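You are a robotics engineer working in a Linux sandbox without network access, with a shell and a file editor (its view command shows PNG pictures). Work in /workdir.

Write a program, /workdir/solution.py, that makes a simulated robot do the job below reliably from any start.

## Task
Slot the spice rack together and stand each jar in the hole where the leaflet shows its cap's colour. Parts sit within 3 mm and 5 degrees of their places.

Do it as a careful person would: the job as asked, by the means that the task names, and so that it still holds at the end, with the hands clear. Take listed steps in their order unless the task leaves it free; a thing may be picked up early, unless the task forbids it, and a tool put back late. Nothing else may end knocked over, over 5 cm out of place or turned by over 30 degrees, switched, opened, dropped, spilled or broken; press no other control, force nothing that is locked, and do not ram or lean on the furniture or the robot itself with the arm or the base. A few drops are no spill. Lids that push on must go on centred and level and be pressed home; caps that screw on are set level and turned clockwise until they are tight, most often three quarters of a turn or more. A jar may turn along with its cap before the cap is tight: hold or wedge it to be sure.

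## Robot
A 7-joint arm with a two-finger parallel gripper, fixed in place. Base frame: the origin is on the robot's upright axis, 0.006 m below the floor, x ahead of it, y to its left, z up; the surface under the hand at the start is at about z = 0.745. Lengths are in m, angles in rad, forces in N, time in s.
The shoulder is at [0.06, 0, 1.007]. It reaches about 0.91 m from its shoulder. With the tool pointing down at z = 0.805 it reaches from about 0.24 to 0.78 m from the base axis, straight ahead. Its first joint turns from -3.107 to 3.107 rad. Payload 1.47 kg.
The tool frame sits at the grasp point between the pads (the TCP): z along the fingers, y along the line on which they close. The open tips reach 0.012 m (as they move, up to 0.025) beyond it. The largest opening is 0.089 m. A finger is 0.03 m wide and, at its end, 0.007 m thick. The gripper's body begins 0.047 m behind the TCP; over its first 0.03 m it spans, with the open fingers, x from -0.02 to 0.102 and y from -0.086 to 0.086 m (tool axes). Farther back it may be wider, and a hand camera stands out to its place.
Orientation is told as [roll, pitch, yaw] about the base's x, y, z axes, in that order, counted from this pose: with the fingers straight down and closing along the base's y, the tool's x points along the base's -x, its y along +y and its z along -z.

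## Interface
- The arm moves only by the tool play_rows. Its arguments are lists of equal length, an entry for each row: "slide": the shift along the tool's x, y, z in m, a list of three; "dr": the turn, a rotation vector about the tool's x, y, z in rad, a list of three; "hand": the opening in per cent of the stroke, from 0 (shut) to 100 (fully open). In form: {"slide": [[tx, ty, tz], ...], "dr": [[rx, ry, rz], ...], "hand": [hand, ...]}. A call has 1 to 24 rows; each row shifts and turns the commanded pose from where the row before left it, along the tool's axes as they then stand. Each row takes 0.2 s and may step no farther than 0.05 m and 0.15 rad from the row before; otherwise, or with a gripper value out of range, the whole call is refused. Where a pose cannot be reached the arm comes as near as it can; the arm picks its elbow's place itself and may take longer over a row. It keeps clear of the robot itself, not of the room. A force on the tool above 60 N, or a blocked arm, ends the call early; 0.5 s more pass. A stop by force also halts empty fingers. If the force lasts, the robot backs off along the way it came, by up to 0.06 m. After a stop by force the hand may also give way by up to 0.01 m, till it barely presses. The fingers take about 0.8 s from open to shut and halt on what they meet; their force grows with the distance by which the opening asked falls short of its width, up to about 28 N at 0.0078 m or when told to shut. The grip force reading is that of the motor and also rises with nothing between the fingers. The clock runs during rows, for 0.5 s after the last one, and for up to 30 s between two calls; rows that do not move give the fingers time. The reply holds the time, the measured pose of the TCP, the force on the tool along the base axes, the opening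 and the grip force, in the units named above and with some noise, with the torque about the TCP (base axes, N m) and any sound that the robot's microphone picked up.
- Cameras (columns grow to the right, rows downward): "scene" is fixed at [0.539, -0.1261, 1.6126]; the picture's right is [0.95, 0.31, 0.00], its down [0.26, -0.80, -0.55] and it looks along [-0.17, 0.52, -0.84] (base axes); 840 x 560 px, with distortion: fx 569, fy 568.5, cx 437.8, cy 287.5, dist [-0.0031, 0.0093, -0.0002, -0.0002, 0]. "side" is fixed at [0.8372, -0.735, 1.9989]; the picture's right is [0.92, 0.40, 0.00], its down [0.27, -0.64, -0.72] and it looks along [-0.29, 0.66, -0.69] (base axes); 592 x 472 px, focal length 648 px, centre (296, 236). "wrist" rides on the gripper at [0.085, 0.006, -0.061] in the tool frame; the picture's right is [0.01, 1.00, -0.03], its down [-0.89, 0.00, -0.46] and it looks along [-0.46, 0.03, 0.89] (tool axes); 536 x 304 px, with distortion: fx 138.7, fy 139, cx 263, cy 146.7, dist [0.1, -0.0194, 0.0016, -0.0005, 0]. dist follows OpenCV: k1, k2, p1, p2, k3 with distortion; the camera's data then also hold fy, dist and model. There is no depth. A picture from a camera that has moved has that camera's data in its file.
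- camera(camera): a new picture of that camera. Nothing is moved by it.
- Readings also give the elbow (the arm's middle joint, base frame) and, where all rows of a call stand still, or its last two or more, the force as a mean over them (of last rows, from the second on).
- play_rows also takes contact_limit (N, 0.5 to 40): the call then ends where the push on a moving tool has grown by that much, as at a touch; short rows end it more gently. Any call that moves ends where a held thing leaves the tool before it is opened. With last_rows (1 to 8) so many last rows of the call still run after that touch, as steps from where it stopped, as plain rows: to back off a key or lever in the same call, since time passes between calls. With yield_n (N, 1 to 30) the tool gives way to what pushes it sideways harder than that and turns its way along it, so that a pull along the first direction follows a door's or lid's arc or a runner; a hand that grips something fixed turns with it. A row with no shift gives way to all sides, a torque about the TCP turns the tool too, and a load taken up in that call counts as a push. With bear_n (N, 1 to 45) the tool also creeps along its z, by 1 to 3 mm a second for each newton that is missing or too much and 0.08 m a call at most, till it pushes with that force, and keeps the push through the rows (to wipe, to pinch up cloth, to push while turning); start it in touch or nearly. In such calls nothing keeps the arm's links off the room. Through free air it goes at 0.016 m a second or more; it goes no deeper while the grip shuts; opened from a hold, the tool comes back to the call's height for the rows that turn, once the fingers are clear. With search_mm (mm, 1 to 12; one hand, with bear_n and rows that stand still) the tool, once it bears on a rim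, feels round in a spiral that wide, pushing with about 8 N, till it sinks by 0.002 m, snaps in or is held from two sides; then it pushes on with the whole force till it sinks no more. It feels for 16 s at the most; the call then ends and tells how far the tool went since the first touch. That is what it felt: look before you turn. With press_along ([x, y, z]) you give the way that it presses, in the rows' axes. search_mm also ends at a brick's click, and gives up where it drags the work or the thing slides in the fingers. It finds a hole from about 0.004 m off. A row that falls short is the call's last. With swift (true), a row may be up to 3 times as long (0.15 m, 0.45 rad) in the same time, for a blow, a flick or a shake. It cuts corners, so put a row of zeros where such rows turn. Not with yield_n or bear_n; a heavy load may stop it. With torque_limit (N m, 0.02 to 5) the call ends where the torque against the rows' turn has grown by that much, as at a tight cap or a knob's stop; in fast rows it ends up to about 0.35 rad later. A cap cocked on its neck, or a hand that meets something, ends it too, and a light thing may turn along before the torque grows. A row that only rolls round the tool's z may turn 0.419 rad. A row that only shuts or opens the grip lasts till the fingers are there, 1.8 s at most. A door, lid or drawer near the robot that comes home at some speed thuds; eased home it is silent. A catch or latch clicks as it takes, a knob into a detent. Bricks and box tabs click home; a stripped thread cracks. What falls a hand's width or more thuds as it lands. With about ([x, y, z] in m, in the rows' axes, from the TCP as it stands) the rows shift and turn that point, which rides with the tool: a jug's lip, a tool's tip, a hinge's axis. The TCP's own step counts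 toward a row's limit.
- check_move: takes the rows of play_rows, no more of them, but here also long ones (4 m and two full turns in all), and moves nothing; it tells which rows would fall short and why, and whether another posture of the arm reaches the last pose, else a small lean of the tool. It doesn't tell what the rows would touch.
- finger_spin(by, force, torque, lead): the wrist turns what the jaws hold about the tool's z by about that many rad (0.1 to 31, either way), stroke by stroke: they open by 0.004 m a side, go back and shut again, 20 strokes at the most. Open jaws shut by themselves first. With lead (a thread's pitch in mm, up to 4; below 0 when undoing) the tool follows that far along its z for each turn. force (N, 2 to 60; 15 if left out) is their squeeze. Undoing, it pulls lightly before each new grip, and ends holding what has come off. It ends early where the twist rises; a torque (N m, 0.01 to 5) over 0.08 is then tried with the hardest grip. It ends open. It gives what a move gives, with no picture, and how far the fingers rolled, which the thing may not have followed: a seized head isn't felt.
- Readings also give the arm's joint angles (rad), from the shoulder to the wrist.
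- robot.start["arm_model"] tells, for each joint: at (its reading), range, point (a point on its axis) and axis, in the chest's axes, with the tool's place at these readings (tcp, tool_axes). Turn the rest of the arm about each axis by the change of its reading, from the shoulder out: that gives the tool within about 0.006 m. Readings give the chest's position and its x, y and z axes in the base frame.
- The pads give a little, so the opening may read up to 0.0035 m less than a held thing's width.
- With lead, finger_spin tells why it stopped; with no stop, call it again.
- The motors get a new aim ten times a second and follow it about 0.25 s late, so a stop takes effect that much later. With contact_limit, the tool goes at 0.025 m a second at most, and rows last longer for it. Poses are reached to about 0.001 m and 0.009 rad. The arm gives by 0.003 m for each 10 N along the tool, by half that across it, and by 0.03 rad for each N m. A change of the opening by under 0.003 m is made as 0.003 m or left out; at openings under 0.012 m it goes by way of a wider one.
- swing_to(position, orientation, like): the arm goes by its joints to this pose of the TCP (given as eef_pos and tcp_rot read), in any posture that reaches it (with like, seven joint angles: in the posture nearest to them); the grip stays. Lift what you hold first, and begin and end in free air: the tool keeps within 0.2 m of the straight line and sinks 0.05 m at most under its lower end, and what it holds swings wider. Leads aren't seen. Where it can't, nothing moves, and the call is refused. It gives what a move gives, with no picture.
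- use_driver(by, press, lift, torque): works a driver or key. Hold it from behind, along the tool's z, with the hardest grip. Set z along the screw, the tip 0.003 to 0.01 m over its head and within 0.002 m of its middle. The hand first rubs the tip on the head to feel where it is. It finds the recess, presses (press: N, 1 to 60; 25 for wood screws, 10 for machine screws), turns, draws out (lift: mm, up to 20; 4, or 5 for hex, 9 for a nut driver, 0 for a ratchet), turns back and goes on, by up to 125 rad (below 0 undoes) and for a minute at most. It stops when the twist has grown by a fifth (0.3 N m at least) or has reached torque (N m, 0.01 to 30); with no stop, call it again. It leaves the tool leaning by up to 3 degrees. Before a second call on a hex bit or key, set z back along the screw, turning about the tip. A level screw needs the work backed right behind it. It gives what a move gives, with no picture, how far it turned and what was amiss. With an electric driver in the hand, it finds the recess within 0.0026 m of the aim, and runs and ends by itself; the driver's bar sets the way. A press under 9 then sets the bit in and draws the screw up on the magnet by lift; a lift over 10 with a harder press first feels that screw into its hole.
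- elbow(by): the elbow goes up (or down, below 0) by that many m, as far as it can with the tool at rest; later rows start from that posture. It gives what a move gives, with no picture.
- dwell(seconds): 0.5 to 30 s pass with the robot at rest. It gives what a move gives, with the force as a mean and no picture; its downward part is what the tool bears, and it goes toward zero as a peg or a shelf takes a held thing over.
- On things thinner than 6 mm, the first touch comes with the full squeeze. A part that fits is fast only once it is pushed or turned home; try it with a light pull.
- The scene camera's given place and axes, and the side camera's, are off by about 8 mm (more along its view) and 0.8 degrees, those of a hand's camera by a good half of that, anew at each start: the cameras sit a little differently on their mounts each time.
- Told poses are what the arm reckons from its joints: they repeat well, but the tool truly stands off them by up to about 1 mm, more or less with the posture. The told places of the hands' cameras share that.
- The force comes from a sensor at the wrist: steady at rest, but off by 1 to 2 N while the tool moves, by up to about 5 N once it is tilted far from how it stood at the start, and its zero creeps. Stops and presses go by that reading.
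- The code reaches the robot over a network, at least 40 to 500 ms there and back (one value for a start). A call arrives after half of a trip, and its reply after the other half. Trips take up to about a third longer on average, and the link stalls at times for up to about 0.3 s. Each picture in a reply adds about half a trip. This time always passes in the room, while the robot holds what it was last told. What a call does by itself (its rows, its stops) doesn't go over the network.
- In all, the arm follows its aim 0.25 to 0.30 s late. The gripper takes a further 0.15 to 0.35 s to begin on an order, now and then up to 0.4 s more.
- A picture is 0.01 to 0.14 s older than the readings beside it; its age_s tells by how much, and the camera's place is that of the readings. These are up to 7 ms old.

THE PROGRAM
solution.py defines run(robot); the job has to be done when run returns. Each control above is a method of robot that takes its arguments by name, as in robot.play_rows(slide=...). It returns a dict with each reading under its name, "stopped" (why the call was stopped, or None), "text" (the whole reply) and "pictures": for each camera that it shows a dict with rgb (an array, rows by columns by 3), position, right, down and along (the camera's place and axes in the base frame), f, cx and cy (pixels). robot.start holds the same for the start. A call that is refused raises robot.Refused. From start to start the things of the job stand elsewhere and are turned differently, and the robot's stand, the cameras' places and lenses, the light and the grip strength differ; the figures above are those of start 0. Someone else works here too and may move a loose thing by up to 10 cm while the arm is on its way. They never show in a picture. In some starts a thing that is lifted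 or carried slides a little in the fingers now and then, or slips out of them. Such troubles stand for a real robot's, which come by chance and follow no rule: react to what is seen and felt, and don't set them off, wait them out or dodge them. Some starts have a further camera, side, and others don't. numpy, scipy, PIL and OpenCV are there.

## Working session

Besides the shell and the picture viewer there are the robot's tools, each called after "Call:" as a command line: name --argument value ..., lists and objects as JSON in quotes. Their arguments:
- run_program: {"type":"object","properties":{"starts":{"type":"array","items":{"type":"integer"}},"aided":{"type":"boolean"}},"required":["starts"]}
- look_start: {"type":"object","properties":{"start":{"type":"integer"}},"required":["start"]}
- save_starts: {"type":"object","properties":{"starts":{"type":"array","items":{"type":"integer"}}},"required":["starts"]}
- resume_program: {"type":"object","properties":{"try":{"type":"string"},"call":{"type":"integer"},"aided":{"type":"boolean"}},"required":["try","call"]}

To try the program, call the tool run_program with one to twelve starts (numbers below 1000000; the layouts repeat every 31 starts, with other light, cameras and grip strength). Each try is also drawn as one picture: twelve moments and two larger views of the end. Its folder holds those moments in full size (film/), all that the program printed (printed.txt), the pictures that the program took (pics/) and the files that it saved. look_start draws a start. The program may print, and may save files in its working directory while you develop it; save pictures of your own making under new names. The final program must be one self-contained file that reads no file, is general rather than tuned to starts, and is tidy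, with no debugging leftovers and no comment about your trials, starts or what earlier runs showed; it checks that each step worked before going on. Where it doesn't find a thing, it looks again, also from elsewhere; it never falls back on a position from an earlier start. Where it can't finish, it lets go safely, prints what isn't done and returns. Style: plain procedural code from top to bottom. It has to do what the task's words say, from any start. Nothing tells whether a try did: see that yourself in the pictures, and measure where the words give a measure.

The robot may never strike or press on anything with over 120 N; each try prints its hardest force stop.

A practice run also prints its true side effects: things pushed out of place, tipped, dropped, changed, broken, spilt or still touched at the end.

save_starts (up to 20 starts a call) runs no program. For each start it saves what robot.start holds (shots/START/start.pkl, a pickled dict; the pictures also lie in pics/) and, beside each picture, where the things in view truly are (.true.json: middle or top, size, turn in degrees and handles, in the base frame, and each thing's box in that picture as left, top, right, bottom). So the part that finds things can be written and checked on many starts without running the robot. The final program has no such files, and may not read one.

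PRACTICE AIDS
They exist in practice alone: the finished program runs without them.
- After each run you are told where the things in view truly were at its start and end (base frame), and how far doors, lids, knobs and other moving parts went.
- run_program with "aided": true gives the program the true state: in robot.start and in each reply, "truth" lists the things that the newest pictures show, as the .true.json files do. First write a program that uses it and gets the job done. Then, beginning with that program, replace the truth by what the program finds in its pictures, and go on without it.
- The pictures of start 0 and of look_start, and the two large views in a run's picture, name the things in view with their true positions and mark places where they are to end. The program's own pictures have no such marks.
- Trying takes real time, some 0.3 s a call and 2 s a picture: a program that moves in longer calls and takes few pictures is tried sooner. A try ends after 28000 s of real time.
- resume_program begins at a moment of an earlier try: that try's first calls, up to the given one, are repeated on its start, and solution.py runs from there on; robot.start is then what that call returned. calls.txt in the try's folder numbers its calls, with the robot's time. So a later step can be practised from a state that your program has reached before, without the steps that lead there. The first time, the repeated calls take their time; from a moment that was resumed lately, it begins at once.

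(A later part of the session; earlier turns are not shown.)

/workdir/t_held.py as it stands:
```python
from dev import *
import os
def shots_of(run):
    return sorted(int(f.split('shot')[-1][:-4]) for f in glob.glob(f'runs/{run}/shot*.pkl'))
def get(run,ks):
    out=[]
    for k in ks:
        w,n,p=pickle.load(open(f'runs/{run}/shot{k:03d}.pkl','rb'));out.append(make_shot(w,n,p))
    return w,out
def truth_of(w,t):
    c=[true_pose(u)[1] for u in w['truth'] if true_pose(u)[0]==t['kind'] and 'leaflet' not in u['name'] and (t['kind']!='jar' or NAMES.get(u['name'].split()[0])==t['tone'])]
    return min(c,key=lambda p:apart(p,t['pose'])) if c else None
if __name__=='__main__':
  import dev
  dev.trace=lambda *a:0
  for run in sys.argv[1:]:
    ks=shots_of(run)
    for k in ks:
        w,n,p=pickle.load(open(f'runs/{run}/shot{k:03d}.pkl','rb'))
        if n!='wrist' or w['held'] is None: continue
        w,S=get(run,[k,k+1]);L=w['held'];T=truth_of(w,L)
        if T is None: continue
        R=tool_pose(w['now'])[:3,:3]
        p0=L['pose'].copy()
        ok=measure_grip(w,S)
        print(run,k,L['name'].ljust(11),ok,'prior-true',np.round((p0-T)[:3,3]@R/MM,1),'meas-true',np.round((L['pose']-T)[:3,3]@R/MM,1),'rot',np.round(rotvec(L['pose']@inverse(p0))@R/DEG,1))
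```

```bash
cd /workdir && cat src/d_motion.py
```

```text
# ---------------------------------------------------------------- moving the arm

AIM_SLACK = np.array([0.6 * MM] * 3 + [0.3 * DEG] * 3)

# A wall cabinet hangs over the back of the table: its underside above the table, and how far its front lies behind
# the rack's foot at the least, and behind the leaflet.
CABINET_HEIGHT = 0.55
CABINET_BEHIND = {"foot": 0.1, "leaflet": -0.14}


def facing(heading, pitch=0.0):
    """Tool axes with the fingers down and the camera's side to a heading; the pitch leans the fingers that way."""
    return turn(heading * UP) @ FACE_DOWN @ turn([0, pitch, 0])


def to_polar(pose):
    """A tool pose as azimuth, radius and height about the shoulder, heading against that azimuth, and lean."""
    axes, out = pose[:3, :3] @ FACE_DOWN, pose[:3, 3] - SHOULDER
    heading = np.arctan2(axes[1, 0] - axes[0, 1], axes[0, 0] + axes[1, 1])
    return np.r_[bearing(out), np.hypot(out[0], out[1]), pose[2, 3], wrap(heading - bearing(out)),
                 rotvec(turn(-heading * UP) @ axes)]


def from_polar(azimuth, radius, height, heading, *lean):
    place = np.r_[SHOULDER[:2] + radius * np.array([np.cos(azimuth), np.sin(azimuth)]), height]
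    return frame(place, turn((azimuth + heading) * UP) @ turn(lean or (0, 0, 0)) @ FACE_DOWN)


def arc(start, end):
    """Poses from one to another round the shoulder, which keeps the wrist within its range."""
    a, b = to_polar(start), to_polar(end)
    way = b - a
    length = np.linalg.norm([way[0] * max(a[1], b[1]), way[1], way[2]])
    angle = abs(way[0] + way[3]) + np.linalg.norm(way[4:])
    return [from_polar(*polar) for polar in np.linspace(a, b, 2 + int(max(length / 0.034, angle / 0.135)))[1:]]


def straight(start, end, stride=0.03):
    """Poses from one to another along a straight line."""
    swing, shift = rotvec(end @ inverse(start)), end[:3, 3] - start[:3, 3]
    shares = np.linspace(0, 1, 2 + int(max(np.linalg.norm(shift), 0.25 * np.linalg.norm(swing)) / stride))[1:]
    return [frame(start[:3, 3] + share * shift, turn(share * swing) @ start[:3, :3]) for share in shares]


def note_reply(w, reply, aim):
    """Keep the readings and the commanded pose, and notice a load that is gone."""
    w["now"], tool = reply, tool_pose(reply)
    ahead = np.clip(np.r_[aim[:3, 3] - tool[:3, 3], rotvec(aim @ inverse(tool))], -AIM_SLACK, AIM_SLACK)
    w["aim"] = frame(tool[:3, 3] + ahead[:3], turn(ahead[3:]) @ tool[:3, :3])
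    load = w["held"]
    if load is not None:
        load["pose"], w["spot"] = tool @ w["grip"], tool[:3, 3]
        if reply["gripper_width"] < w["opening"] + 1.5 * MM or "left the tool" in (reply["stopped"] or ""):
            load["pose"], w["held"], w["opening"] = None, None, load["opening"]
            raise RuntimeError(f"the {load['name']} has slipped out of the fingers")


def play(w, poses, **options):
    """Run the tool through poses and let it settle. Gives False if the robot stopped on the way."""
    poses = poses + poses[-1:] * 2
    for first in range(0, len(poses), 24):
        rows = poses[first:first + 24]
        steps = [inverse(a) @ b for a, b in zip([w["aim"]] + rows, rows)]
        reply = w["robot"].play_rows(slide=[step[:3, 3].tolist() for step in steps],
                                     dr=[rotvec(step).tolist() for step in steps],
                                     hand=[100 * float(w["opening"] / WIDEST)] * len(rows), **options)
        note_reply(w, reply, rows[-1])
        if reply["stopped"] or apart(w["aim"], rows[-1]) > 0.01:
            return False
    return True


def move(w, poses):
    """Run the tool through poses in free air; if it is stopped, it backs off along the way that it came."""
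    poses = [w["aim"]] + [pose for a, b in zip([w["aim"]] + poses, poses) for pose in straight(a, b, 0.036)]
    if not play(w, poses[1:]):
        why = w["now"]["stopped"] or "out of reach"
        reached = np.argmin([apart(pose, w["aim"]) for pose in poses])
        play(w, straight(w["aim"], poses[max(reached - 1, 0)]))
        raise RuntimeError(f"the arm did not get where it was sent ({why})")


def creep(w, goal, push):
    """Go slowly towards a pose. Gives False if something pushes back with that many newtons first."""
    return play(w, straight(w["aim"], goal, 0.004), contact_limit=push)


def rise(w, height):
    move(w, [eased(w, pose) for pose in straight(w["aim"], shifted(w["aim"], height * UP), 0.015)])


def set_jaws(w, opening):
    w["opening"] = min(opening, WIDEST)
    play(w, [w["aim"]])


def obstacles(w, but=None):
    return [thing for thing in w["things"] + [w["leaflet"]]
            if thing["pose"] is not None and thing is not w["held"] and thing is not but]


def room(w, things, points, radii=0.0):
    """The least distance of points, or of balls round them, from things; no more than 5 cm is told."""
    low, high = points.min(0), points.max(0)
    gaps = [0.05]
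    for thing in things:
        place, size = thing["pose"][:3, 3], np.abs(thing["pose"][:3, :3]) @ SHAPES[thing["kind"]]["half"] * w["mm"]
        if np.all(np.abs(np.clip(place, low, high) - place) < size + np.max(radii) + 0.05):
            gaps.append(np.min(distance_to(w, thing, points) - radii))
    return min(gaps)


def mind_cabinet(w, kind, pose):
    """Set the wall cabinet's lower front edge by where the foot or the leaflet is seen."""
    along = pose[:3, 0] * np.copysign(1, cross(pose[:3, 0], pose[:3, 3])[2])
    level = frame(np.r_[pose[:2, 3], w["table"]], turn(bearing(along) * UP))
    w["cabinet"] = level @ frame([0, CABINET_BEHIND[kind], CABINET_HEIGHT])


def headroom(w, tool):
    """How far the arm stays under the wall cabinet, or under a steep slope in front of it, at a tool pose."""
    centres, radii = arm_balls(tool, posture(tool)[0])
    x, y, z = inward(w["cabinet"], centres).T
    return np.min(1.5 * np.maximum(-y - 0.1 * np.abs(x) - radii, 0) - z - radii)


def links_clear(w, things, tool):
    """Whether the arm's links keep well clear of the table, the cabinet and things at a tool pose."""
    centres, radii = arm_balls(tool, posture(tool)[0])
    lowest = (centres[:, 2] - radii)[np.hypot(*(centres - SHOULDER).T[:2]) > 0.15]
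    return room(w, things, centres, radii) > 0.005 and np.all(lowest > w["table"] + 0.02) and headroom(w, tool) >= 0


def at_ease(tool):
    """Whether the arm takes a tool pose away from its limits and from a straight wrist."""
    _, stretch, bend, twist = posture(tool)
    heading = to_polar(tool)[3]
    return 0.19 < stretch < FULL_STRETCH and bend > 0.15 and abs(heading + wrap(twist - heading)) < 2.97


def eased(w, tool):
    """A tool pose in free air, drawn in, leant or lowered until the arm gets there with its wrist bent and free."""
    for count in range(100):
        _, stretch, bend, _ = posture(tool)
        inwards = unit((SHOULDER - tool[:3, 3]) * [1, 1, 0])
        lean = 1.5 * DEG * cross(UP, inwards)
        if stretch > FULL_STRETCH + 0.002:
            tool = shifted(tool, 0.003 * inwards)
        elif bend < 0.12:
            tool = turned(tool, -lean, tool[:3, 3])
        elif headroom(w, tool) >= 0:
            break
        elif count < 14 and bend > 0.3:
            tool = turned(tool, lean, tool[:3, 3])
        else:
            tool = shifted(tool, -0.003 * UP)
    return tool


def over_jars(w):
    """A height that clears a jar wherever it may have been put."""
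    return w["table"] + (TRAY + JAR_HEIGHT) * w["mm"] + 0.015


def travel(w, goal):
    """Go to a tool pose in free air: up, across at the least height that clears everything, and down.

    Where there is room, a load goes high enough to clear things even if it slides down in the fingers.
    """
    things, start, hand = obstacles(w), w["aim"], hand_points(w["now"]["gripper_width"], 0.012)
    load = hand[:0] if w["held"] is None else outward(w["grip"], surface_points(w, w["held"]["kind"]))
    for sag, height in itertools.product((0.025, 0), max(start[2, 3], goal[2, 3]) + np.arange(0, 0.3, 0.01)):
        first, last = [shifted(pose, (height - pose[2, 3]) * UP) for pose in (start, goal)]
        across = [first] + arc(first, last)
        for pose in across:
            pose = eased(w, pose)
            body = np.vstack([outward(pose, hand), outward(pose, load) - sag * UP])
            if body[:, 2].min() < over_jars(w) or room(w, things, body) < 0.018 or not links_clear(w, things, pose):
                break
        else:
            move(w, [eased(w, pose) for pose in straight(start, first) + across + [last] + straight(last, goal)])
            if abs(w["now"]["joint angles"][2]) > 0.6:
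                trace("elbow", w["now"]["joint angles"])
                note_reply(w, w["robot"].elbow(by=0.1), w["aim"])
            trace("nosag") if not sag else 0
            return
    raise RuntimeError("there is no free way for the arm")


def stand_back(w):
    """Go to a pose that leaves the table in view, and unwind the arm's joints there."""
    azimuth = to_polar(w["aim"])[0]
    try:
        travel(w, from_polar(azimuth, 0.33, 1.08, 0))
    finally:
        if w["aim"][2, 3] > w["table"] + 0.25 and np.abs(w["now"]["joint angles"][2::2]).max() > 0.5:
            with contextlib.suppress(w["robot"].Refused):
                reply = w["robot"].swing_to(position=w["now"]["eef_pos"], orientation=w["now"]["tcp_rot"],
                                            like=[azimuth, -0.5, 0, 2.2, 0, 1.4, 0])
                note_reply(w, reply, tool_pose(reply))


# ---------------------------------------------------------------- looking

ROUND_THE_FOOT = [(2.3, 0, 0.24), (1.5, 0.45, 0.26), (1.2, -0.1, 0.23), (0, 0.3, 0.26),
                  (0, -0.1, 0.23), (-1.2, -0.1, 0.23), (-1.5, 0.45, 0.26), (-2.3, 0, 0.24)]
OVER_THE_TABLE = [(0.27, -0.1, 0), (0.25, 0.08, 0), (0, -0.14, 0), (-0.28, -0.06, 0)]
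ROUND_THE_TABLE = [(-0.3, -0.2, 0), (-0.25, 0.15, 0), (0.08, 0.2, 0), (0.33, 0.2, 0), (0.33, -0.2, 0), (0, -0.25, 0)]


def look(w, cameras=CAMERAS):
    return [make_shot(w, name, w["robot"].camera(camera=name)["pictures"][name]) for name in cameras]


def look_at(w, point, heading, pitch, height, cameras=("wrist",)):
    """Take pictures with the hand's camera aimed at a point from a height, or from as near there as the arm gets."""
    axes = facing(bearing(point - SHOULDER) + heading, pitch)
    sight = axes @ w["sight"]
    polar = to_polar(frame(point + sight * height / sight[2] - axes @ CAMERA_IN_TOOL, axes))
    polar[1] = max(polar[1], 0.33)
    hand = hand_points(WIDEST, 0.012)
    for back in np.arange(0, polar[1] - 0.325, 0.01):
        tool = from_polar(*polar + [0, -back, 0.3 * back, 0, 0, 0, 0])
        if (posture(tool)[1] < FULL_STRETCH - 0.01 and headroom(w, tool) > 0
                and room(w, obstacles(w), outward(tool, hand)) > 0.025):
            break
    if w["held"] is None:
        w["opening"] = WIDEST
    travel(w, tool)
    return look(w, cameras)


def find_foot(w):
    """Find the rack's foot roughly, first from the fixed camera, then from the hand's."""
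    shot = make_shot(w, "scene", w["robot"].start["pictures"]["scene"])
    w["middle"] = view_middle(w, shot)
    for heading in (None, 0.0, 1.2, -1.2):
        if heading is None:
            stand_back(w)
        for shot in look(w, ["scene"]) if heading is None else look_at(w, w["middle"], heading, 0.3, 0.42, CAMERAS):
            spot = spot_foot(w, shot)
            if spot:
                w["middle"] = spot[0][:3, 3]
                mind_cabinet(w, "foot", spot[0])
                return
    raise RuntimeError("the rack's foot is not to be seen")


def beds(w):
    """Level places on the trays under the flat boards, the most central first."""
    boards = [thing["pose"] for thing in obstacles(w) if thing["kind"] in ("shelf", "holder")]
    spots = [pose @ frame(np.array([x, 0, -BOARD / 2 - BATTEN]) * w["mm"]) for pose in boards for x in (0, -50, 50)]
    return sorted(spots, key=lambda spot: sum(apart(spot, other) for other in boards))


def survey(w):
    """Look at the table from all round: fit the cameras, find all things and read the leaflet."""
    for thing in w["things"]:
        thing["pose"] = None
    find_foot(w)
    shots = look(w, ["scene"])
    for heading, pitch, height in ROUND_THE_FOOT:
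        shots += look_at(w, w["middle"], heading, pitch, height)
    if not calibrate(w, shots):
        raise RuntimeError("the pictures of the rack's foot do not agree")
    for tour, span, demand in [(OVER_THE_TABLE, 0.45, 1), (ROUND_THE_TABLE, 0.55, 0.75)]:
        for point in outward(w["foot"]["pose"], tour):
            shots += look_at(w, point, 0, 0.25, 0.32)
        search(w, shots, w["things"], w["middle"], span, demand)
        fit(w, shots, [([thing], RESTING) for thing in obstacles(w, w["leaflet"])], (2, 1.5, 1, 1), CAMERAS, True)
        w["table"] = w["foot"]["pose"][2, 3] - FOOT_HEIGHT / 2 * w["mm"]
        w["order"] = read_leaflet(w, shots)
        if w["order"]:
            mind_cabinet(w, "leaflet", w["leaflet"]["pose"])
        trace("survey", w["order"], [thing["name"] for thing in w["things"] if thing["pose"] is None], w["mm"])
        if w["order"] and all(thing["pose"] is not None for thing in w["things"]):
            break
    if w["order"] is None:
        raise RuntimeError("the leaflet's plan cannot be read")
    w["beds"] = beds(w)


def rack(w):
    """The foot and the boards that have been slotted into it."""
    return [thing for thing in w["things"] if thing["home"] is not None and thing["kind"] != "jar"]


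def racked_jars(w):
    return [thing for thing in w["things"] if thing["home"] is not None and thing["kind"] == "jar"]


def loose(w):
    return [thing for thing in w["things"] if thing["home"] is None and thing is not w["held"]]


def refit(w, shots, things, stiffness, guesses=(), reaches=(6, 4, 2, 1)):
    """Fit a rigid group anew, from where it is and from further guesses of its first thing's pose.

    Gives False, and leaves the group as it was, if the pictures do not bear it out.
    """
    before = [thing["pose"] for thing in things]
    best, best_poses = 0.9, before
    for guess in [before[0], *guesses]:
        for thing, pose in zip(things, before):
            thing["pose"] = guess @ inverse(before[0]) @ pose
        fit(w, shots, [(things, stiffness)], reaches)
        found = np.average([merit(w, shots, thing) / ENOUGH[thing["kind"]] for thing in things],
                           weights=[thing["shown"] + 1 for thing in things])
        trace("refit", things[0]["name"], round(found, 2), [thing["shown"] for thing in things], np.round((inverse(before[0]) @ things[0]["pose"])[:3, 3] / MM, 1), np.round(rotvec(inverse(before[0]) @ things[0]["pose"]) / DEG, 1)) if guess is before[0] or found > best + 0.07 + 20 / (1 + things[0]["shown"]) else 0
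        doubt = 0 if guess is before[0] else 0.07 + 20 / (1 + sum(thing["shown"] for thing in things))
        if found - doubt > best:
            best, best_poses = found - doubt, [thing["pose"] for thing in things]
    for thing, pose in zip(things, best_poses):
        thing["pose"] = frame(pose[:3, 3], turn(rotvec(pose)))
    return best_poses is not before


def is_gone(w, shots, thing):
    """Whether pictures that show a thing's place plainly do not show the thing there."""
    pose = thing["pose"]
    fit(w, shots, [([thing], leeway([0.3] * 3, [0.1] * 3))], (2, 1.5))
    found, thing["pose"] = merit(w, shots, thing), pose
    trace("gone?", thing["name"], round(found, 2), thing["shown"]) if found < 0.3 and thing["shown"] > 40 else 0
    return thing["shown"] > 50 and found < 0.4 * ENOUGH[thing["kind"]]


def follow_rack(w, shots):
    """Measure where the rack now stands; the jars in it go along. Gives False if it is not seen."""
    foot, before = w["foot"], w["foot"]["pose"]
    if not refit(w, shots, rack(w), LEVEL) or foot["support"] < 0.65:
        guesses = likely_poses(w, shots, foot, FLAT, before[:3, 3], 0.13)[:6]
        if not refit(w, shots, rack(w), LEVEL, [pose @ twin for pose in guesses for twin in (np.eye(4), HALF_TURN)]):
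            return False
    for jar in racked_jars(w):
        jar["pose"] = foot["pose"] @ inverse(before) @ jar["pose"]
    return True


def look_round(w):
    """Look at the last place of work from several sides, and farther round until every loose thing is found."""
    stand_back(w)
    shots = look(w, ["scene"])
    spot = np.r_[w["spot"][:2], w["table"]]
    tours = [[(spot, heading, pitch, 0.3) for heading, pitch in [(-1.5, 0), (0, 0.1), (0, 0.5), (1.5, 0)]],
             [(point, 0, 0.25, 0.34) for point in outward(w["foot"]["pose"], OVER_THE_TABLE)],
             [(point, 0, 0.25, 0.3) for point in outward(w["foot"]["pose"], ROUND_THE_TABLE)]]
    for tour, scope in zip(tours, [(spot, 0.2, 1), (w["middle"], 0.5, 1), (w["middle"], 0.5, 0.75)]):
        for view in tour:
            shots += look_at(w, *view)
        follow_rack(w, shots)
        for thing in loose(w):
            if thing["pose"] is not None:
                refit(w, shots, [thing], RESTING)
                if thing["shown"] > 60 and merit(w, shots, thing) < 0.85 * PLAIN[thing["kind"]]:
                    thing["pose"] = None
        search(w, shots, [thing for thing in loose(w) if thing["pose"] is None], *scope)
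        if all(thing["pose"] is not None for thing in loose(w)):
            return
```

```bash
cd /workdir && cat src/c_search.py
```

```text
# ---------------------------------------------------------------- colours
# A tone is a hue and its spread in degrees, a saturation, and a brightness against the table's.

CAPS = {"red": (-1, 9, 0.6, 0.9), "orange": (25, 9, 0.62, 1.15), "yellow": (57, 9, 0.68, 1.1),
        "green": (132, 20, 0.45, 0.75), "teal": (193, 10, 0.6, 0.9), "blue": (224, 9, 0.63, 1.0),
        "purple": (260, 11, 0.53, 0.85), "pink": (320, 18, 0.3, 1.1), "brown": (20, 12, 0.4, 0.55),
        "black": (0, 1000, 0.13, 0.35)}
TONES = {"dark wood": (26, 10, 0.42, 0.72), "light wood": (38, 9, 0.42, 0.72), **CAPS}


def tone_misfit(colours, tone):
    """How far a grid of colours lies from a tone, in squared spreads."""
    hue, saturation, value = cv2.split(cv2.cvtColor(np.asarray(colours, np.float32), cv2.COLOR_RGB2HSV))
    return (((hue - tone[0] + 180) % 360 - 180) ** 2 / tone[1] ** 2
            + ((saturation - tone[2]) / 0.17) ** 2 + (np.log(value / tone[3]) / 0.4) ** 2)


def coloured_points(kind):
    """Points on a thing's skin that bear its colour, in its own millimetres."""
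    half = SHAPES[kind]["half"][2]
    if kind == "jar":
        layers = [(circle(0, 0, 14), half), (circle(0, 0, JAR_RADIUS), half - CAP_HEIGHT / 2)]
    else:
        layers = [(SHAPES[kind]["inner"][::7], z) for z in (-half, half)]
    return np.vstack([np.c_[points, np.full(len(points), z)] for points, z in layers])


def colours_of(w, shots, thing):
    """The colours that the pictures show on a board or a cap; white if they show none of it."""
    points = outward(thing["pose"], coloured_points(thing["kind"]) * w["mm"])
    return np.vstack([colours_at(w, shot, points[in_sight(w, shot, thing, points)]) for shot in shots] + [np.ones(3)])


# ---------------------------------------------------------------- searching the table

CELL = 0.003
UPRIGHT_MAP, TONE_MAP = 16, 17

# The merits at which a thing counts as still there, and as plainly found.
ENOUGH = {"foot": 0.55, "holder": 0.45, "shelf": 0.4, "side": 0.35, "riser": 0.4, "jar": 0.4, "plan": 0.6}
PLAIN = {"foot": 0.72, "holder": 0.6, "shelf": 0.55, "side": 0.47, "riser": 0.55, "jar": 0.62}

# The attitudes in which a thing can rest, with the height of its middle over the table; the usual one comes first.
ASLANT = [turn([angle * DEG, 0, 0]) for angle in (16, 35, 62, 118, 145, 164)]
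RESTS = {"foot": [(FLAT, FOOT_HEIGHT / 2)],
         "holder": [(FLAT, TRAY + BATTEN + BOARD / 2), (FLAT, BOARD)],
         "shelf": [(FLAT, TRAY + BATTEN + BOARD / 2), (FLAT, BOARD)],
         "side": [(lean, TRAY + lean[2, 1] * SIDE_HEIGHT / 2) for lean in [ON_EDGE, FLAT, FACE_DOWN] + ASLANT],
         "riser": [(lean, TRAY + lean[2, 1] * RISER_HEIGHT / 2) for lean in [ON_EDGE, FLAT] + ASLANT[:3]],
         "jar": [(FLAT, (TRAY + JAR_HEIGHT) / 2), (ON_EDGE, TRAY / 2 + JAR_RADIUS)],
         "plan": [(LEANING, PLAN_HEIGHT)]}


def clear_of_robot(w, shot):
    """A quarter-size mask of where the robot does not block a picture."""
    if "clear" not in shot:
        rows, columns = np.mgrid[:shot["image"].shape[0]:4, :shot["image"].shape[1]:4]
        far = camera_pose(w, shot)[:3, 3] + 1.5 * sight_lines(w, shot, np.c_[columns.ravel(), rows.ravel()])
        shot["clear"] = cv2.erode(1 - behind_robot(w, shot, far).reshape(rows.shape).astype(np.float32), None)
    return shot["clear"]


def layer_maps(w, shots, grid, tone):
    """What the pictures together show on a level grid: level edges of 16 directions, upright edges, a tone."""
    level, upright, toned, count = 0, 0, 0, 0.15 * len(shots)
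    for shot in shots:
        pixels = project(w, shot, grid)
        seen = cv2.erode(in_picture(shot, pixels) * sample(clear_of_robot(w, shot), pixels / 4), None)
        colours = sample(cv2.GaussianBlur(shot["image"], (0, 0), 0.8), pixels)
        channels = cv2.transform(colours, TO_EDGE_CHANNELS)
        runs = (cv2.Sobel(channels, -1, 0, 1) - 1j * cv2.Sobel(channels, -1, 1, 0)) ** 2
        runs = seen * runs.sum(2) / (np.abs(runs).sum(2) + 0.06)
        away = (grid - camera_pose(w, shot)[:3, 3]) @ [1, 1j, 0]
        level = level + runs
        upright = upright + (runs * np.conj(away) / (away + 1e-9)).real
        toned = toned + 2 * seen * np.exp(-tone_misfit(colours, tone) / 4)
        count = count + seen
    maps = [(level * np.exp(-1j * k * np.pi / 8)).real for k in range(16)] + [upright, toned]
    maps = [(summed / count).astype(np.float32) for summed in maps]
    return [edges - 0.7 * cv2.GaussianBlur(edges, (0, 0), 4) for edges in maps[:-1]] + maps[-1:]


def template(w, kind, attitude):
    """A thing's telltale points about its middle, the directions of its edges there, and the maps they belong in."""
    shape = SHAPES[kind]
    if kind == "jar":
        edges, tangents = jar_edges(attitude[2] * 1e4 + 0.1)[:2]
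        core = np.c_[circle(0, 0, 6), np.full(32, (JAR_HEIGHT - CAP_HEIGHT) / 2)]
    else:
        edges = np.c_[shape["rim"], np.full(len(shape["rim"]), attitude[2, 2] * shape["half"][2])]
        tangents = np.cross(UP, np.c_[shape["normals"], np.zeros(len(edges))])
        core = coloured_points(kind) * [1, 1, 0]
    edges, tangents, core = edges @ attitude.T, tangents @ attitude.T, core @ attitude.T
    steep = np.abs(tangents[:, 2])
    use = np.flatnonzero(((steep < 0.3) | (steep > 0.85)) & (edges[:, 2] > -25))
    use = use[::1 + len(use) // 100]
    core = core[np.linspace(0, len(core) - 1, len(use) // 2).astype(int)]
    return (np.vstack([edges[use], core]) * w["mm"], np.r_[bearing(tangents[use].T), np.zeros(len(core))],
            np.r_[UPRIGHT_MAP * (steep[use] > 0.85), np.full(len(core), TONE_MAP)])


def likely_poses(w, shots, thing, attitude, middle, span):
    """Poses of one attitude, level with a middle and within a span of it, ranked by how well a thing matches."""
    points, runs, fixed_maps = template(w, thing["kind"], attitude)
    spacing = np.where(fixed_maps, 0.016, 0.002)
    layers = np.round(np.round(points[:, 2] / spacing) * spacing, 3)
    border = int(np.linalg.norm(points[:, :2], axis=1).max() / CELL) + 1
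    line = np.arange(-border - span // CELL, border + span // CELL + 1) * CELL
    grid = middle + np.stack(np.meshgrid(line, line, 0.0), -1)[:, :, 0]
    maps = {z: layer_maps(w, shots, grid + z * UP, TONES[thing["tone"]]) for z in set(layers)}
    size = len(line) - 2 * border
    best, best_yaw = np.full((size, size), -np.inf, np.float32), np.zeros((size, size))
    for yaw in np.arange(0, 2 * np.pi, 1.6 / border):
        cells = border + np.round(points @ turn(yaw * UP).T / CELL).astype(int)
        numbers = np.where(fixed_maps, fixed_maps, np.round((runs + yaw) * 16 / np.pi).astype(int) % 16)
        score = np.zeros_like(best)
        for (x, y, _), z, number in zip(cells, layers, numbers):
            score += maps[z][number][y:y + size, x:x + size]
        best_yaw[score > best] = yaw
        best = np.maximum(best, score)
    peaks = sorted(map(tuple, np.argwhere(best == ndimage.maximum_filter(best, 7))), key=lambda peak: -best[peak])
    return [frame(grid[y + border, x + border], turn(best_yaw[y, x] * UP) @ attitude) for y, x in peaks[:80]]


def overlaps(w, thing, pose):
    """Whether a thing at this pose would share its room with one that is known."""
    shape = SHAPES[thing["kind"]]
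    flat = shape["inner"]
    points = outward(pose, np.vstack([np.c_[flat, np.full(len(flat), z * shape["half"][2])]
                                      for z in (-0.5, 0, 0.5)]) * w["mm"])
    return any(np.mean(distance_to(w, other, points) < 0) > 0.08
               for other in w["things"] if other is not thing and other["pose"] is not None)


def shows_holes(w, shots, board):
    """Whether a board that has just been fitted fits about as well with a holder's round holes."""
    as_fitted = dict(board)
    board["kind"] = "holder"
    fit(w, shots, [([board], RESTING)], (2, 1))
    support = board["support"]
    board.update(as_fitted)
    return support > 0.8 * board["support"]


def cap_contrast(w, shots, jar):
    """How much more a lying jar's neck differs in colour from its cap than from its base."""
    rings = [outward(jar["pose"], np.c_[circle(0, 0, JAR_RADIUS), np.full(32, z)] * w["mm"]) for z in (33, 19, -34)]
    on_top = rings[1][:, 2] > rings[1][:, 2].mean() + 0.008
    gains = [0.0]
    for shot in shots:
        seen = on_top & np.all([in_sight(w, shot, jar, ring) for ring in rings], 0)
        cap, neck, base = [np.log(colours_at(w, shot, ring[seen])) for ring in rings]
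        gains += list(np.linalg.norm(neck - cap, axis=1) - np.linalg.norm(neck - base, axis=1))
    return np.median(gains)


def has_fallen(thing):
    """Whether a thing that should stand has tipped over."""
    usual = RESTS[thing["kind"]][0][0]
    return abs(abs(thing["pose"][2, 2]) - usual[2, 2]) > 0.5


def merit(w, shots, thing):
    """How well a thing that has just been fitted is borne out by its edges and, away from glare, by its colour."""
    if thing["kind"] == "shelf" and thing["home"] is None and shows_holes(w, shots, thing):
        return 0.0
    doubt = np.percentile(tone_misfit([colours_of(w, shots, thing)], TONES[thing["tone"]]), 30) / 30
    if has_fallen(thing):
        if thing["kind"] == "jar":
            doubt += np.clip(-0.05 - cap_contrast(w, shots, thing), 0, 0.2)
        else:
            doubt += min(0.05 + 12 * len(shots) / (thing["shown"] + 1), 0.5)
    return thing["support"] * np.exp(-doubt)


def best_match(w, shots, thing, poses, stiffness):
    """Fit a thing from each of several poses; gives the best merit and its pose."""
    trials = [(0, None)]
    for pose in poses:
        thing["pose"] = pose
        fit(w, shots, [([thing], stiffness)], (6, 4, 2, 1))
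        if not overlaps(w, thing, thing["pose"]):
            trials.append((merit(w, shots, thing), thing["pose"]))
    thing["pose"] = None
    trace("match", thing["name"], len(trials) - 1, np.argmax([t[0] for t in trials]), np.round(sorted(t[0] for t in trials)[::-1][:6], 2))
    return max(trials, key=lambda trial: trial[0])


def in_the_open(w, place):
    """Whether a place lies neither at the robot's base nor behind the leaflet's face."""
    if w["leaflet"]["pose"] is not None:
        x, _, z = inward(w["leaflet"]["pose"], place)
        if abs(x) < SHAPES["leaflet"]["half"][0] * w["mm"] and z < 0:
            return False
    return np.hypot(place[0], place[1]) > 0.2


def match_at_rest(w, shots, thing, rest, lift, middle, span, count):
    """The best merit and pose among some likely places of a thing that rests in one way, on something so high."""
    attitude, height = rest
    middle = np.r_[middle[:2], w["table"] + (height + lift) * w["mm"]]
    poses = likely_poses(w, shots, thing, attitude, middle, span)
    poses = [pose for pose in poses if in_the_open(w, pose[:3, 3]) and not overlaps(w, thing, pose)][:count]
    if thing["kind"] == "jar" and attitude is ON_EDGE:
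        poses = [pose @ frame(z * UP, way) for pose in poses for way in (FLAT, FACE_DOWN) for z in (-0.01, 0, 0.01)]
    return best_match(w, shots, thing, poses, RESTING if rest is RESTS[thing["kind"]][0] else TUMBLED)


def search(w, shots, things, middle, span, least_demand):
    """Find those of the things whose places are unknown, the plain cases first."""
    for demand, rests, lifts, count in [(1, 1, [0], 3), (1, None, [0, 15], 6), (least_demand, None, [0, 8, 20], 16)]:
        for thing in things:
            if thing["pose"] is None:
                matches = [match_at_rest(w, shots, thing, rest, lift, middle, span, count)
                           for rest in RESTS[thing["kind"]][:rests] for lift in lifts]
                found, pose = max(matches, key=lambda match: match[0])
                thing["pose"] = pose if found > demand * PLAIN[thing["kind"]] else None
        sort_out_caps(w, shots, [thing for thing in things if thing["kind"] == "jar"])


def sort_out_caps(w, shots, jars):
    """Share out the places found among the jars so that the caps' colours agree best."""
    found = [jar for jar in jars if jar["pose"] is not None]
    if found:
        colours = [[np.median(colours_of(w, shots, jar), axis=0) for jar in found]]
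        poses = [jar["pose"] for jar in found]
        pairs = dict(zip(*linear_sum_assignment([tone_misfit(colours, TONES[jar["tone"]])[0] for jar in jars])))
        for i, jar in enumerate(jars):
            jar["pose"] = poses[pairs[i]] if i in pairs else None


def view_middle(w, shot):
    """The point at the table's height on which a camera is aimed."""
    camera = camera_pose(w, shot)
    return camera[:3, 3] + camera[:3, 2] * (w["table"] - camera[2, 3]) / camera[2, 2]


def spot_foot(w, shot):
    """The pose at which one picture alone shows the rack's foot, and the kit's scale with it; None if it does not."""
    foot = dict(w["foot"])
    alone = dict(w, things=[foot])
    middle = view_middle(w, shot) + FOOT_HEIGHT / 2 * MM * UP
    span = 0.35 * np.linalg.norm(middle - shot["told"][:3, 3])
    trials = []
    for scale in np.linspace(0.85, 1.15, 10):
        alone["mm"] = scale * MM
        poses = likely_poses(alone, [shot], foot, FLAT, middle, span)
        trials.append(best_match(alone, [shot], foot, poses[:2], RESTING) + (alone["mm"],))
    found, pose, scale = max(trials, key=lambda trial: trial[0])
    trace("spot", "foot", [found])
    return (pose, scale) if found > ENOUGH["foot"] else None


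def calibrate(w, shots):
    """Fit the foot, the kit's scale and the cameras' mounts to pictures of the foot from all round."""
    spots = [(shot, spot_foot(w, shot)) for shot in shots]
    spots = [(shot, *spot) for shot, spot in spots if spot]
    agreeing = max(([spot for spot in spots if apart(spot[1], pose) < 0.05 and spot[1][:3, 0] @ pose[:3, 0] > 0.99]
                    for _, pose, _ in spots), key=len, default=[])
    if len(agreeing) < 5:
        return False
    foot = w["foot"]
    foot["pose"], w["mm"] = agreeing[0][1], np.median([scale for _, _, scale in agreeing])
    for shot, pose, scale in agreeing:
        seen = inverse(camera_pose(w, shot)) @ pose
        seen[:3, 3] *= w["mm"] / scale
        shot["drift"] = inverse(camera_pose(w, shot)) @ foot["pose"] @ inverse(seen)
    shots = [shot for shot, _, _ in agreeing]
    fit(w, shots, [([foot], leeway([20] * 3, [0.02, 0.02, 5]))], (4, 4, 3, 2, 1.5), CAMERAS, True)
    w["table"] = foot["pose"][2, 3] - FOOT_HEIGHT / 2 * w["mm"]
    trace("cal", "agree", [len(agreeing) / 100, foot["support"]])
    return foot["support"] > ENOUGH["foot"]


def read_leaflet(w, shots):
    """Find the leaflet's plan; gives the cap's colour for each hole, or None if it cannot be read for sure."""
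    plan = dict(kind="plan", name="plan", tone="light wood", pose=None)
    paper = dict(w, mm=MM, things=w["things"] + [plan])
    middle = np.r_[w["foot"]["pose"][:2, 3], w["table"] + PLAN_HEIGHT * MM]
    poses = [pose for pose in likely_poses(paper, shots, plan, LEANING, middle, 0.45)
             if all(distance_to(w, thing, pose[:3, 3]) > 0.03 for thing in w["things"]
                    if thing["pose"] is not None and thing["kind"] != "jar")]
    found, plan["pose"] = best_match(paper, shots, plan, poses[:5], RESTING)
    if found < ENOUGH["plan"]:
        return None
    fit(paper, shots, [([plan], TUMBLED)], (3, 2, 1.5, 1), scale=True)
    w["leaflet"]["pose"] = plan["pose"] @ frame(PLAN_TO_MIDDLE * paper["mm"])
    colours = []
    for spots in [circle(*dot, 4) for dot in DOTS] + [oblong(0, 0, 142, 60)]:
        points = outward(plan["pose"], np.c_[spots, np.ones(len(spots))] * paper["mm"])
        seen = np.vstack([colours_at(w, shot, points[in_sight(paper, shot, plan, points)]) for shot in shots])
        if len(seen) < 2 * len(spots):
            return None
        colours.append(np.median(seen, axis=0))
    dots = 1.5 * np.array(colours[:-1]) / colours[-1]  # against the paper; print is duller than the caps
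    misfits = np.array([tone_misfit([dots], tone)[0] for tone in CAPS.values()]).T
    holes, caps = linear_sum_assignment(misfits)
    return [list(CAPS)[cap] for cap in caps] if misfits[holes, caps].max() < 9 else None
```

```bash
cd /workdir && cat harness.py t_q3.py ev.sh summ.py | head -260
```

```text
# ---- development harness
import pickle as _pk, os as _os, time as _tm
np.set_printoptions(suppress=True, linewidth=200, precision=3)
_D = dict(calls=0, shots=0, step=0, t0=_tm.time(), log=None, last=[], w=None)
def trace(*a, **k):
    if a[0] == 'note': a[1].update(k); return
    if a[0] == 'match' and a[1] == 'foot': return
    if a[0] == 'plan' and a[2]:
        p = a[2]; a = a[:2] + ('%s rank %d gap %.1f there %.1f slack %s take %s leave %s' % ('direct' if p['direct'] else 'STOP', p['rank'], p['gap'] / MM, p['there'] / MM, p['slack'], np.round(to_polar(p['take'])[:6], 2), np.round(to_polar(p['leave'])[:6], 2)),)
    if a[0] == 'sits':
        _, w, thing, home = a; goal = nearest_twin(thing["kind"], home_pose(w, home), thing["pose"])
        if apart(thing["pose"], goal) > 0.03: return
        a = ("sits", thing["name"], np.round((thing["pose"] - goal)[:3, 3] @ w["foot"]["pose"][:3, :3] / MM, 1), np.round(rotvec(thing["pose"] @ inverse(goal)) @ w["foot"]["pose"][:3, :3] / DEG, 1))
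    if _D['log'] is None: _D['log'] = open('trace.txt', 'w')
    print('[%d]' % _D['calls'], *a, file=_D['log'], flush=True)
class _Rb:
    def __init__(s, r): s.r = r; s.start = r.start; s.Refused = r.Refused
    def __getattr__(s, n):
        def f(**k):
            try: r = getattr(s.r, n)(**k)
            except s.Refused as e: trace('REFUSED', n, e); raise
            _D['calls'] += 1
            if r.get('truth'): _D['truth'] = r['truth']
            for line in r['text'].split('\n'):
                if 'sound' in line or 'heard' in line or 'thud' in line: trace('SOUND', line[:150])
            if r.get('stopped') and 'as much as was asked' not in r['stopped']: trace('STOPPED', r['stopped'][:200])
            if np.linalg.norm(r.get('ft_force', 0)) > 8: trace('FORCE', r['ft_force'])
            return r
        return f
def _slim(w):
    d = {k: v for k, v in w.items() if k != 'robot'}
    d['now'] = {k: v for k, v in w['now'].items() if k != 'pictures'}
    return d
_make_shot = make_shot
def make_shot(w, name, picture):
    _pk.dump((dict(_slim(w), truth=_D.get('truth')), name, picture), open('shot%03d.pkl' % _D['calls'], 'wb'))
    return _make_shot(w, name, picture)
_do_step = do_step
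def do_step(w, *a):
    _D['step'] += 1
    _pk.dump((_slim(w), _D['calls']), open('step%02d.pkl' % _D['step'], 'wb'))
    if _D['step'] > LAST: raise SystemError('last step')
    trace('STEP', _D['step'], a[0], 'real %.0f cpu %.0f sim %.0f' % (_tm.time() - _D['t0'], _tm.process_time(), w['now']['time']), w['now']['joint angles'])
    return _do_step(w, *a)
_pick_up = pick_up
_rng = np.random.default_rng()
def pick_up(w, plan):
    _pick_up(w, plan)
    t = w['held']
    if 'dropped' not in t:
        t['dropped'] = _rng.random() < FAULTS.get(t['name'], FAULTS.get(t['kind'], 0))
        if t['dropped']:
            h, a = _rng.uniform(0.001, 0.05), _rng.normal(0, FAULTS.get('tilt', 4), 2)
            trace('INJECT drop', t['name'], round(h + 0.04, 3), a)
            rise(w, h)
            if FAULTS.get('carry'):
                d = unit((w['middle'] - w['aim'][:3, 3]) * [1, 1, 0]) @ turn(_rng.normal(0, 0.6) * UP) * _rng.uniform(0.012, FAULTS['carry'])
                creep(w, shifted(w['aim'], d), 3)
            play(w, straight(w['aim'], turned(w['aim'], np.r_[a * DEG, 0], w['aim'][:3, 3])))
            w['held'] = t['pose'] = None
            set_jaws(w, t['opening'])
            raise RuntimeError('injected drop')
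_attempt = attempt
def attempt(w, name, home, depths):
    for t in loose(w):
        if t['name'] == name and 'shoved' not in t and t['pose'] is not None:
            t['shoved'] = True
            for group, p in [([t], FAULTS.get('shove', 0)), (rack(w) + racked_jars(w), FAULTS.get('shove rack', 0))]:
                if _rng.random() < p:
                    for _ in range(50):
                        d = turn(_rng.uniform(0, 6.3) * UP)[0] * _rng.uniform(0.015, 0.1); a = _rng.normal(0, 8) * DEG
                        M = shifted(turned(np.eye(4), a * UP, group[0]['pose'][:3, 3]), d)
                        if room(w, [o for o in obstacles(w) if all(o is not g for g in group)], outward(M @ group[0]['pose'], surface_points(w, group[0]['kind']))) > 0.005:
                            trace('INJECT shove', group[0]['name'], d, round(a / DEG))
                            for g in group: g['pose'] = M @ g['pose']
                            break
    for t in loose(w):
        if t['name'] == name and 'laid' not in t and t['pose'] is not None and name.split()[0] in FAULTS.get('lay', ''):
            P = [frame(np.r_[t['pose'][:2, 3] + _rng.normal(0, 0.015, 2), w['table'] + 0.027], turn(_rng.uniform(0, 6.3) * UP) @ ON_EDGE) for _ in range(12)]
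            P = [p for p in P if room(w, obstacles(w, t), outward(p, surface_points(w, 'jar'))) > 0.005][:3]
            plan = choose_grasp(w, t, t['pose'], ways_to_leave(w, t, P, 0.001), 0)
            if plan:
                _pick_up(w, plan); set_down(w, plan['leave'] @ plan['grip']); t['pose'] = None
            t['laid'] = True
            trace('INJECT lay', name, bool(plan))
            if plan: raise RuntimeError('laid')
    return _attempt(w, name, home, depths)
_run = run
def run(robot):
    global new_world, survey
    rb = _Rb(robot)
    if RESUME:
        w, _D['calls'] = _pk.load(open('/workdir/runs/%s/step%02d.pkl' % RESUME, 'rb'))[:2]
        w['robot'] = rb; _D['step'] = RESUME[1] - 1
        new_world = lambda r: w
        survey = lambda w: None
    try: _run(rb)
    except Exception as e:
        import traceback
        trace('CRASH', traceback.format_exc()); print('CRASH', repr(e))
    trace('END', 'real %.0f cpu %.0f' % (_tm.time() - _D['t0'], _tm.process_time()))
from t_held import *
import dev
dev.trace=lambda *a,**k:0
def chain(w,t):
    step=[s for s in open_steps(w) if s[0]==t['name']][0];out=[]
    for n in range(4):
        t0=time.time();p=plan_move(w,t,home_pose(w,step[1]))
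        out.append(p and '%s r%d gap %.1f %s %s %.0fs'%('direct' if p['direct'] else 'STOP',p['rank'],p['gap']/MM,np.round(to_polar(p['take'])[:6],2),np.round(to_polar(p['leave'])[:6],2),time.time()-t0))
        if not p or p['direct']: break
        t['pose']=p['leave']@p['grip']
    return out
if __name__=='__main__':
  for f in sorted(glob.glob('/tmp/fallen_*.pkl')):
    w,i=pickle.load(open(f,'rb'));t=w['things'][i]
    if abs(t['pose'][2,2])<0.3: continue
    print(f[12:],t['name'],*chain(w,t),sep='\n    ')
#!/bin/bash
for d in runs/$1*; do echo == $d; grep "\] plan\|gripped\|SETBACK\|INJECT\|dragged\|STOPPED\|FORCE\|SOUND\|too high\|touched" $d/trace.txt | grep -v "injected drop" | sed 's/  */ /g; s/there.*take/take/; s/\(gripped [^ ]* [^ ]* [^]]*]\).*/\1/' | sed "s, rank , r,; s,the fingers ,,; s,take.*,," | cut -c1-${2:-130}; done
"""summ.py RUNPREFIX : compact summary of traces, and the end state against the truth of the last shots"""
import re
from t_held import *
for d in sorted(glob.glob('runs/%s*'%sys.argv[1]),key=lambda d:int(d.split('start')[1])):
    if not os.path.exists(d+'/trace.txt'): print(d,'no trace');continue
    L=open(d+'/trace.txt').read().split('\n');pk=[];ev=[]
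    for l in L:
        if 'STEP' in l: pk.append(0)
        if 'peck False' in l: pk[-1]+=1
        if re.search('INJECT|SETBACK|STOPPED|FORCE|REFUSED|CRASH|SOUND|Error',l) or ('survey' in l and '] []' not in l): ev.append('   s%d '%len(pk)+l[:130])
    run=d.split('/')[1];ks=shots_of(run);T={};w=None
    for k in ks[-5:]:
        w=pickle.load(open(f'{d}/shot{k:03d}.pkl','rb'))[0]
        if w['truth'] and (not T or len(w['truth'])>=len(T)): T=w['truth']
    res=''
    if T and w['order']:
        w=dict(w,mm=T[0]['size'][0]/270,foot=dict(pose=true_pose(T[0])[1]),things=[]);E=[]
        for name,home,_ in steps(w):
            c=[true_pose(u)[1] for u in T if (KIND.get(u['name']) or NAMES.get(u['name'].split()[0],'')+' jar')==name]
            if c: E.append((min(apart(p,home_pose(w,home)) for p in c)/MM,name))
        res='scale %.2f worst %.1f %s of %d'%(w['mm']/MM,*max(E),len(E))+' tilt %d'%max(u['tilt'] for u in T if 'leaflet' not in u['name'])
    print(run,res,'pecks',pk,[l for l in L if 'END' in l])
    ev=[e for i,e in enumerate(ev) if e.split('] ')[-1] not in [x.split('] ')[-1] for x in ev[max(0,i-6):i]][:-1] and 'laid' not in e and 'injected' not in e]
    for e in ev[:int(sys.argv[2]) if sys.argv[2:] else 12]: print(e)
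```

```bash
cd /workdir && ls /tmp/fallen_*.pkl | wc -l; timeout 550 python3 t_q3.py 2>&1 | cut -c1-150 | tail -70
```

```text
20
019_start36_41.pkl
    side
    STOP r24 gap 4.6 [ 0.69  0.59  0.77  2.16 -0.22 -0.08] [ 0.58  0.45  0.78 -0.71 -0.    0.  ] 16s
    direct r17 gap 0.3 [0.58 0.54 0.79 0.86 0.   0.79] [ 0.52  0.58  0.83  0.91  0.   -0.78] 0s
019_start36_68.pkl
    side
    direct r16 gap 6.2 [ 0.96  0.47  0.84 -0.11  0.22  0.05] [ 0.53  0.58  0.83 -2.24 -0.    0.78] 0s
019_start39_193.pkl
    riser
    STOP r16 gap -2.0 [ 1.11  0.45  0.78  0.99 -0.29  0.77] [ 0.9   0.55  0.92  0.78 -0.   -0.79] 26s
    direct r9 gap 10.9 [ 0.96  0.55  0.85  2.29 -0.    0.79] [ 0.95  0.59  0.8   1.25 -0.   -0.79] 0s
020_start37_37.pkl
    side
    STOP r15 gap 1.9 [ 1.4   0.64  0.79  0.96 -0.    0.47] [ 1.08  0.63  0.84 -1.41  0.   -1.05] 28s
    direct r1 gap 10.4 [ 1.04  0.63  0.84 -2.94  0.    0.  ] [1.18 0.68 0.83 2.67 0.   0.  ] 0s
024_start42_39.pkl
    side
    direct r17 gap -0.8 [ 1.37  0.48  0.83  1.49 -0.12  0.19] [ 1.13  0.57  0.83  1.26  0.   -0.79] 38s
025_start36_101.pkl
    side
    direct r19 gap 1.5 [1.01 0.54 0.79 0.5  0.01 0.72] [ 0.23  0.49  0.83 -1.93 -0.   -0.79] 0s
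025_start36_180.pkl
    riser
    STOP r14 gap 0.0 [-0.11  0.4   0.78  0.08  0.14  0.04] [ 0.34  0.48  0.78 -0.47 -0.    0.  ] 14s
    STOP r22 gap 2.5 [ 0.3   0.52  0.78 -0.43 -0.    0.79] [ 0.31  0.51  0.86  2.7   0.   -0.79] 3s
    direct r5 gap 11.2 [ 0.28  0.48  0.88 -1.98 -0.    1.22] [ 0.35  0.5   0.8   1.09  0.   -0.35] 0s
025_start39_109.pkl
    side
    STOP r14 gap 9.5 [ 1.43  0.5   0.79 -2.27 -0.   -0.1 ] [ 0.95  0.59  0.84  1.22 -0.    1.05] 16s
    direct r1 gap 10.3 [0.92 0.58 0.85 2.82 0.   0.  ] [1.11 0.64 0.83 2.64 0.   0.  ] 0s
025_start39_329.pkl
    riser
    STOP r16 gap 2.7 [1.09 0.49 0.78 1.11 0.04 0.79] [ 0.9   0.54  0.92  0.74 -0.   -0.78] 24s
    direct r9 gap 10.9 [0.96 0.54 0.85 2.25 0.   0.79] [ 0.95  0.58  0.8   1.22 -0.   -0.78] 0s
025_start39_39.pkl
    side
    STOP r20 gap 0.5 [ 1.12  0.55  0.78  1.11 -0.   -0.  ] [ 0.83  0.58  0.78  1.87 -0.    0.  ] 11s
    direct r17 gap 0.4 [ 0.81  0.59  0.78 -1.26  0.    0.79] [ 1.07  0.63  0.83  1.11 -0.   -0.79] 0s
027_start36_111.pkl
    side
    direct r19 gap 1.3 [1.01 0.54 0.79 0.6  0.01 0.73] [ 0.22  0.49  0.83 -1.93 -0.   -0.79] 0s
027_start36_161.pkl
    riser
    None
027_start36_45.pkl
    side
    STOP r24 gap 10.6 [ 0.74  0.59  0.78  2.58 -0.12  0.15] [ 0.58  0.45  0.78 -0.71 -0.    0.  ] 16s
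    direct r17 gap 0.3 [0.58 0.54 0.79 0.86 0.   0.79] [ 0.52  0.58  0.83  0.91  0.   -0.78] 0s
027_start39_122.pkl
    riser
    STOP r16 gap -0.9 [ 1.06  0.49  0.78  0.83 -0.67  0.75] [ 0.9   0.54  0.92  0.75 -0.   -0.79] 24s
    direct r9 gap 10.9 [0.96 0.55 0.85 2.26 0.   0.79] [ 0.95  0.58  0.8   1.22 -0.   -0.78] 0s
027_start39_66.pkl
    side
    direct r16 gap 11.8 [ 1.3   0.4   0.8   0.95 -0.   -0.34] [ 0.67  0.57  0.83 -1.64  0.    0.79] 0s
027_start40_112.pkl
    riser
    None
```

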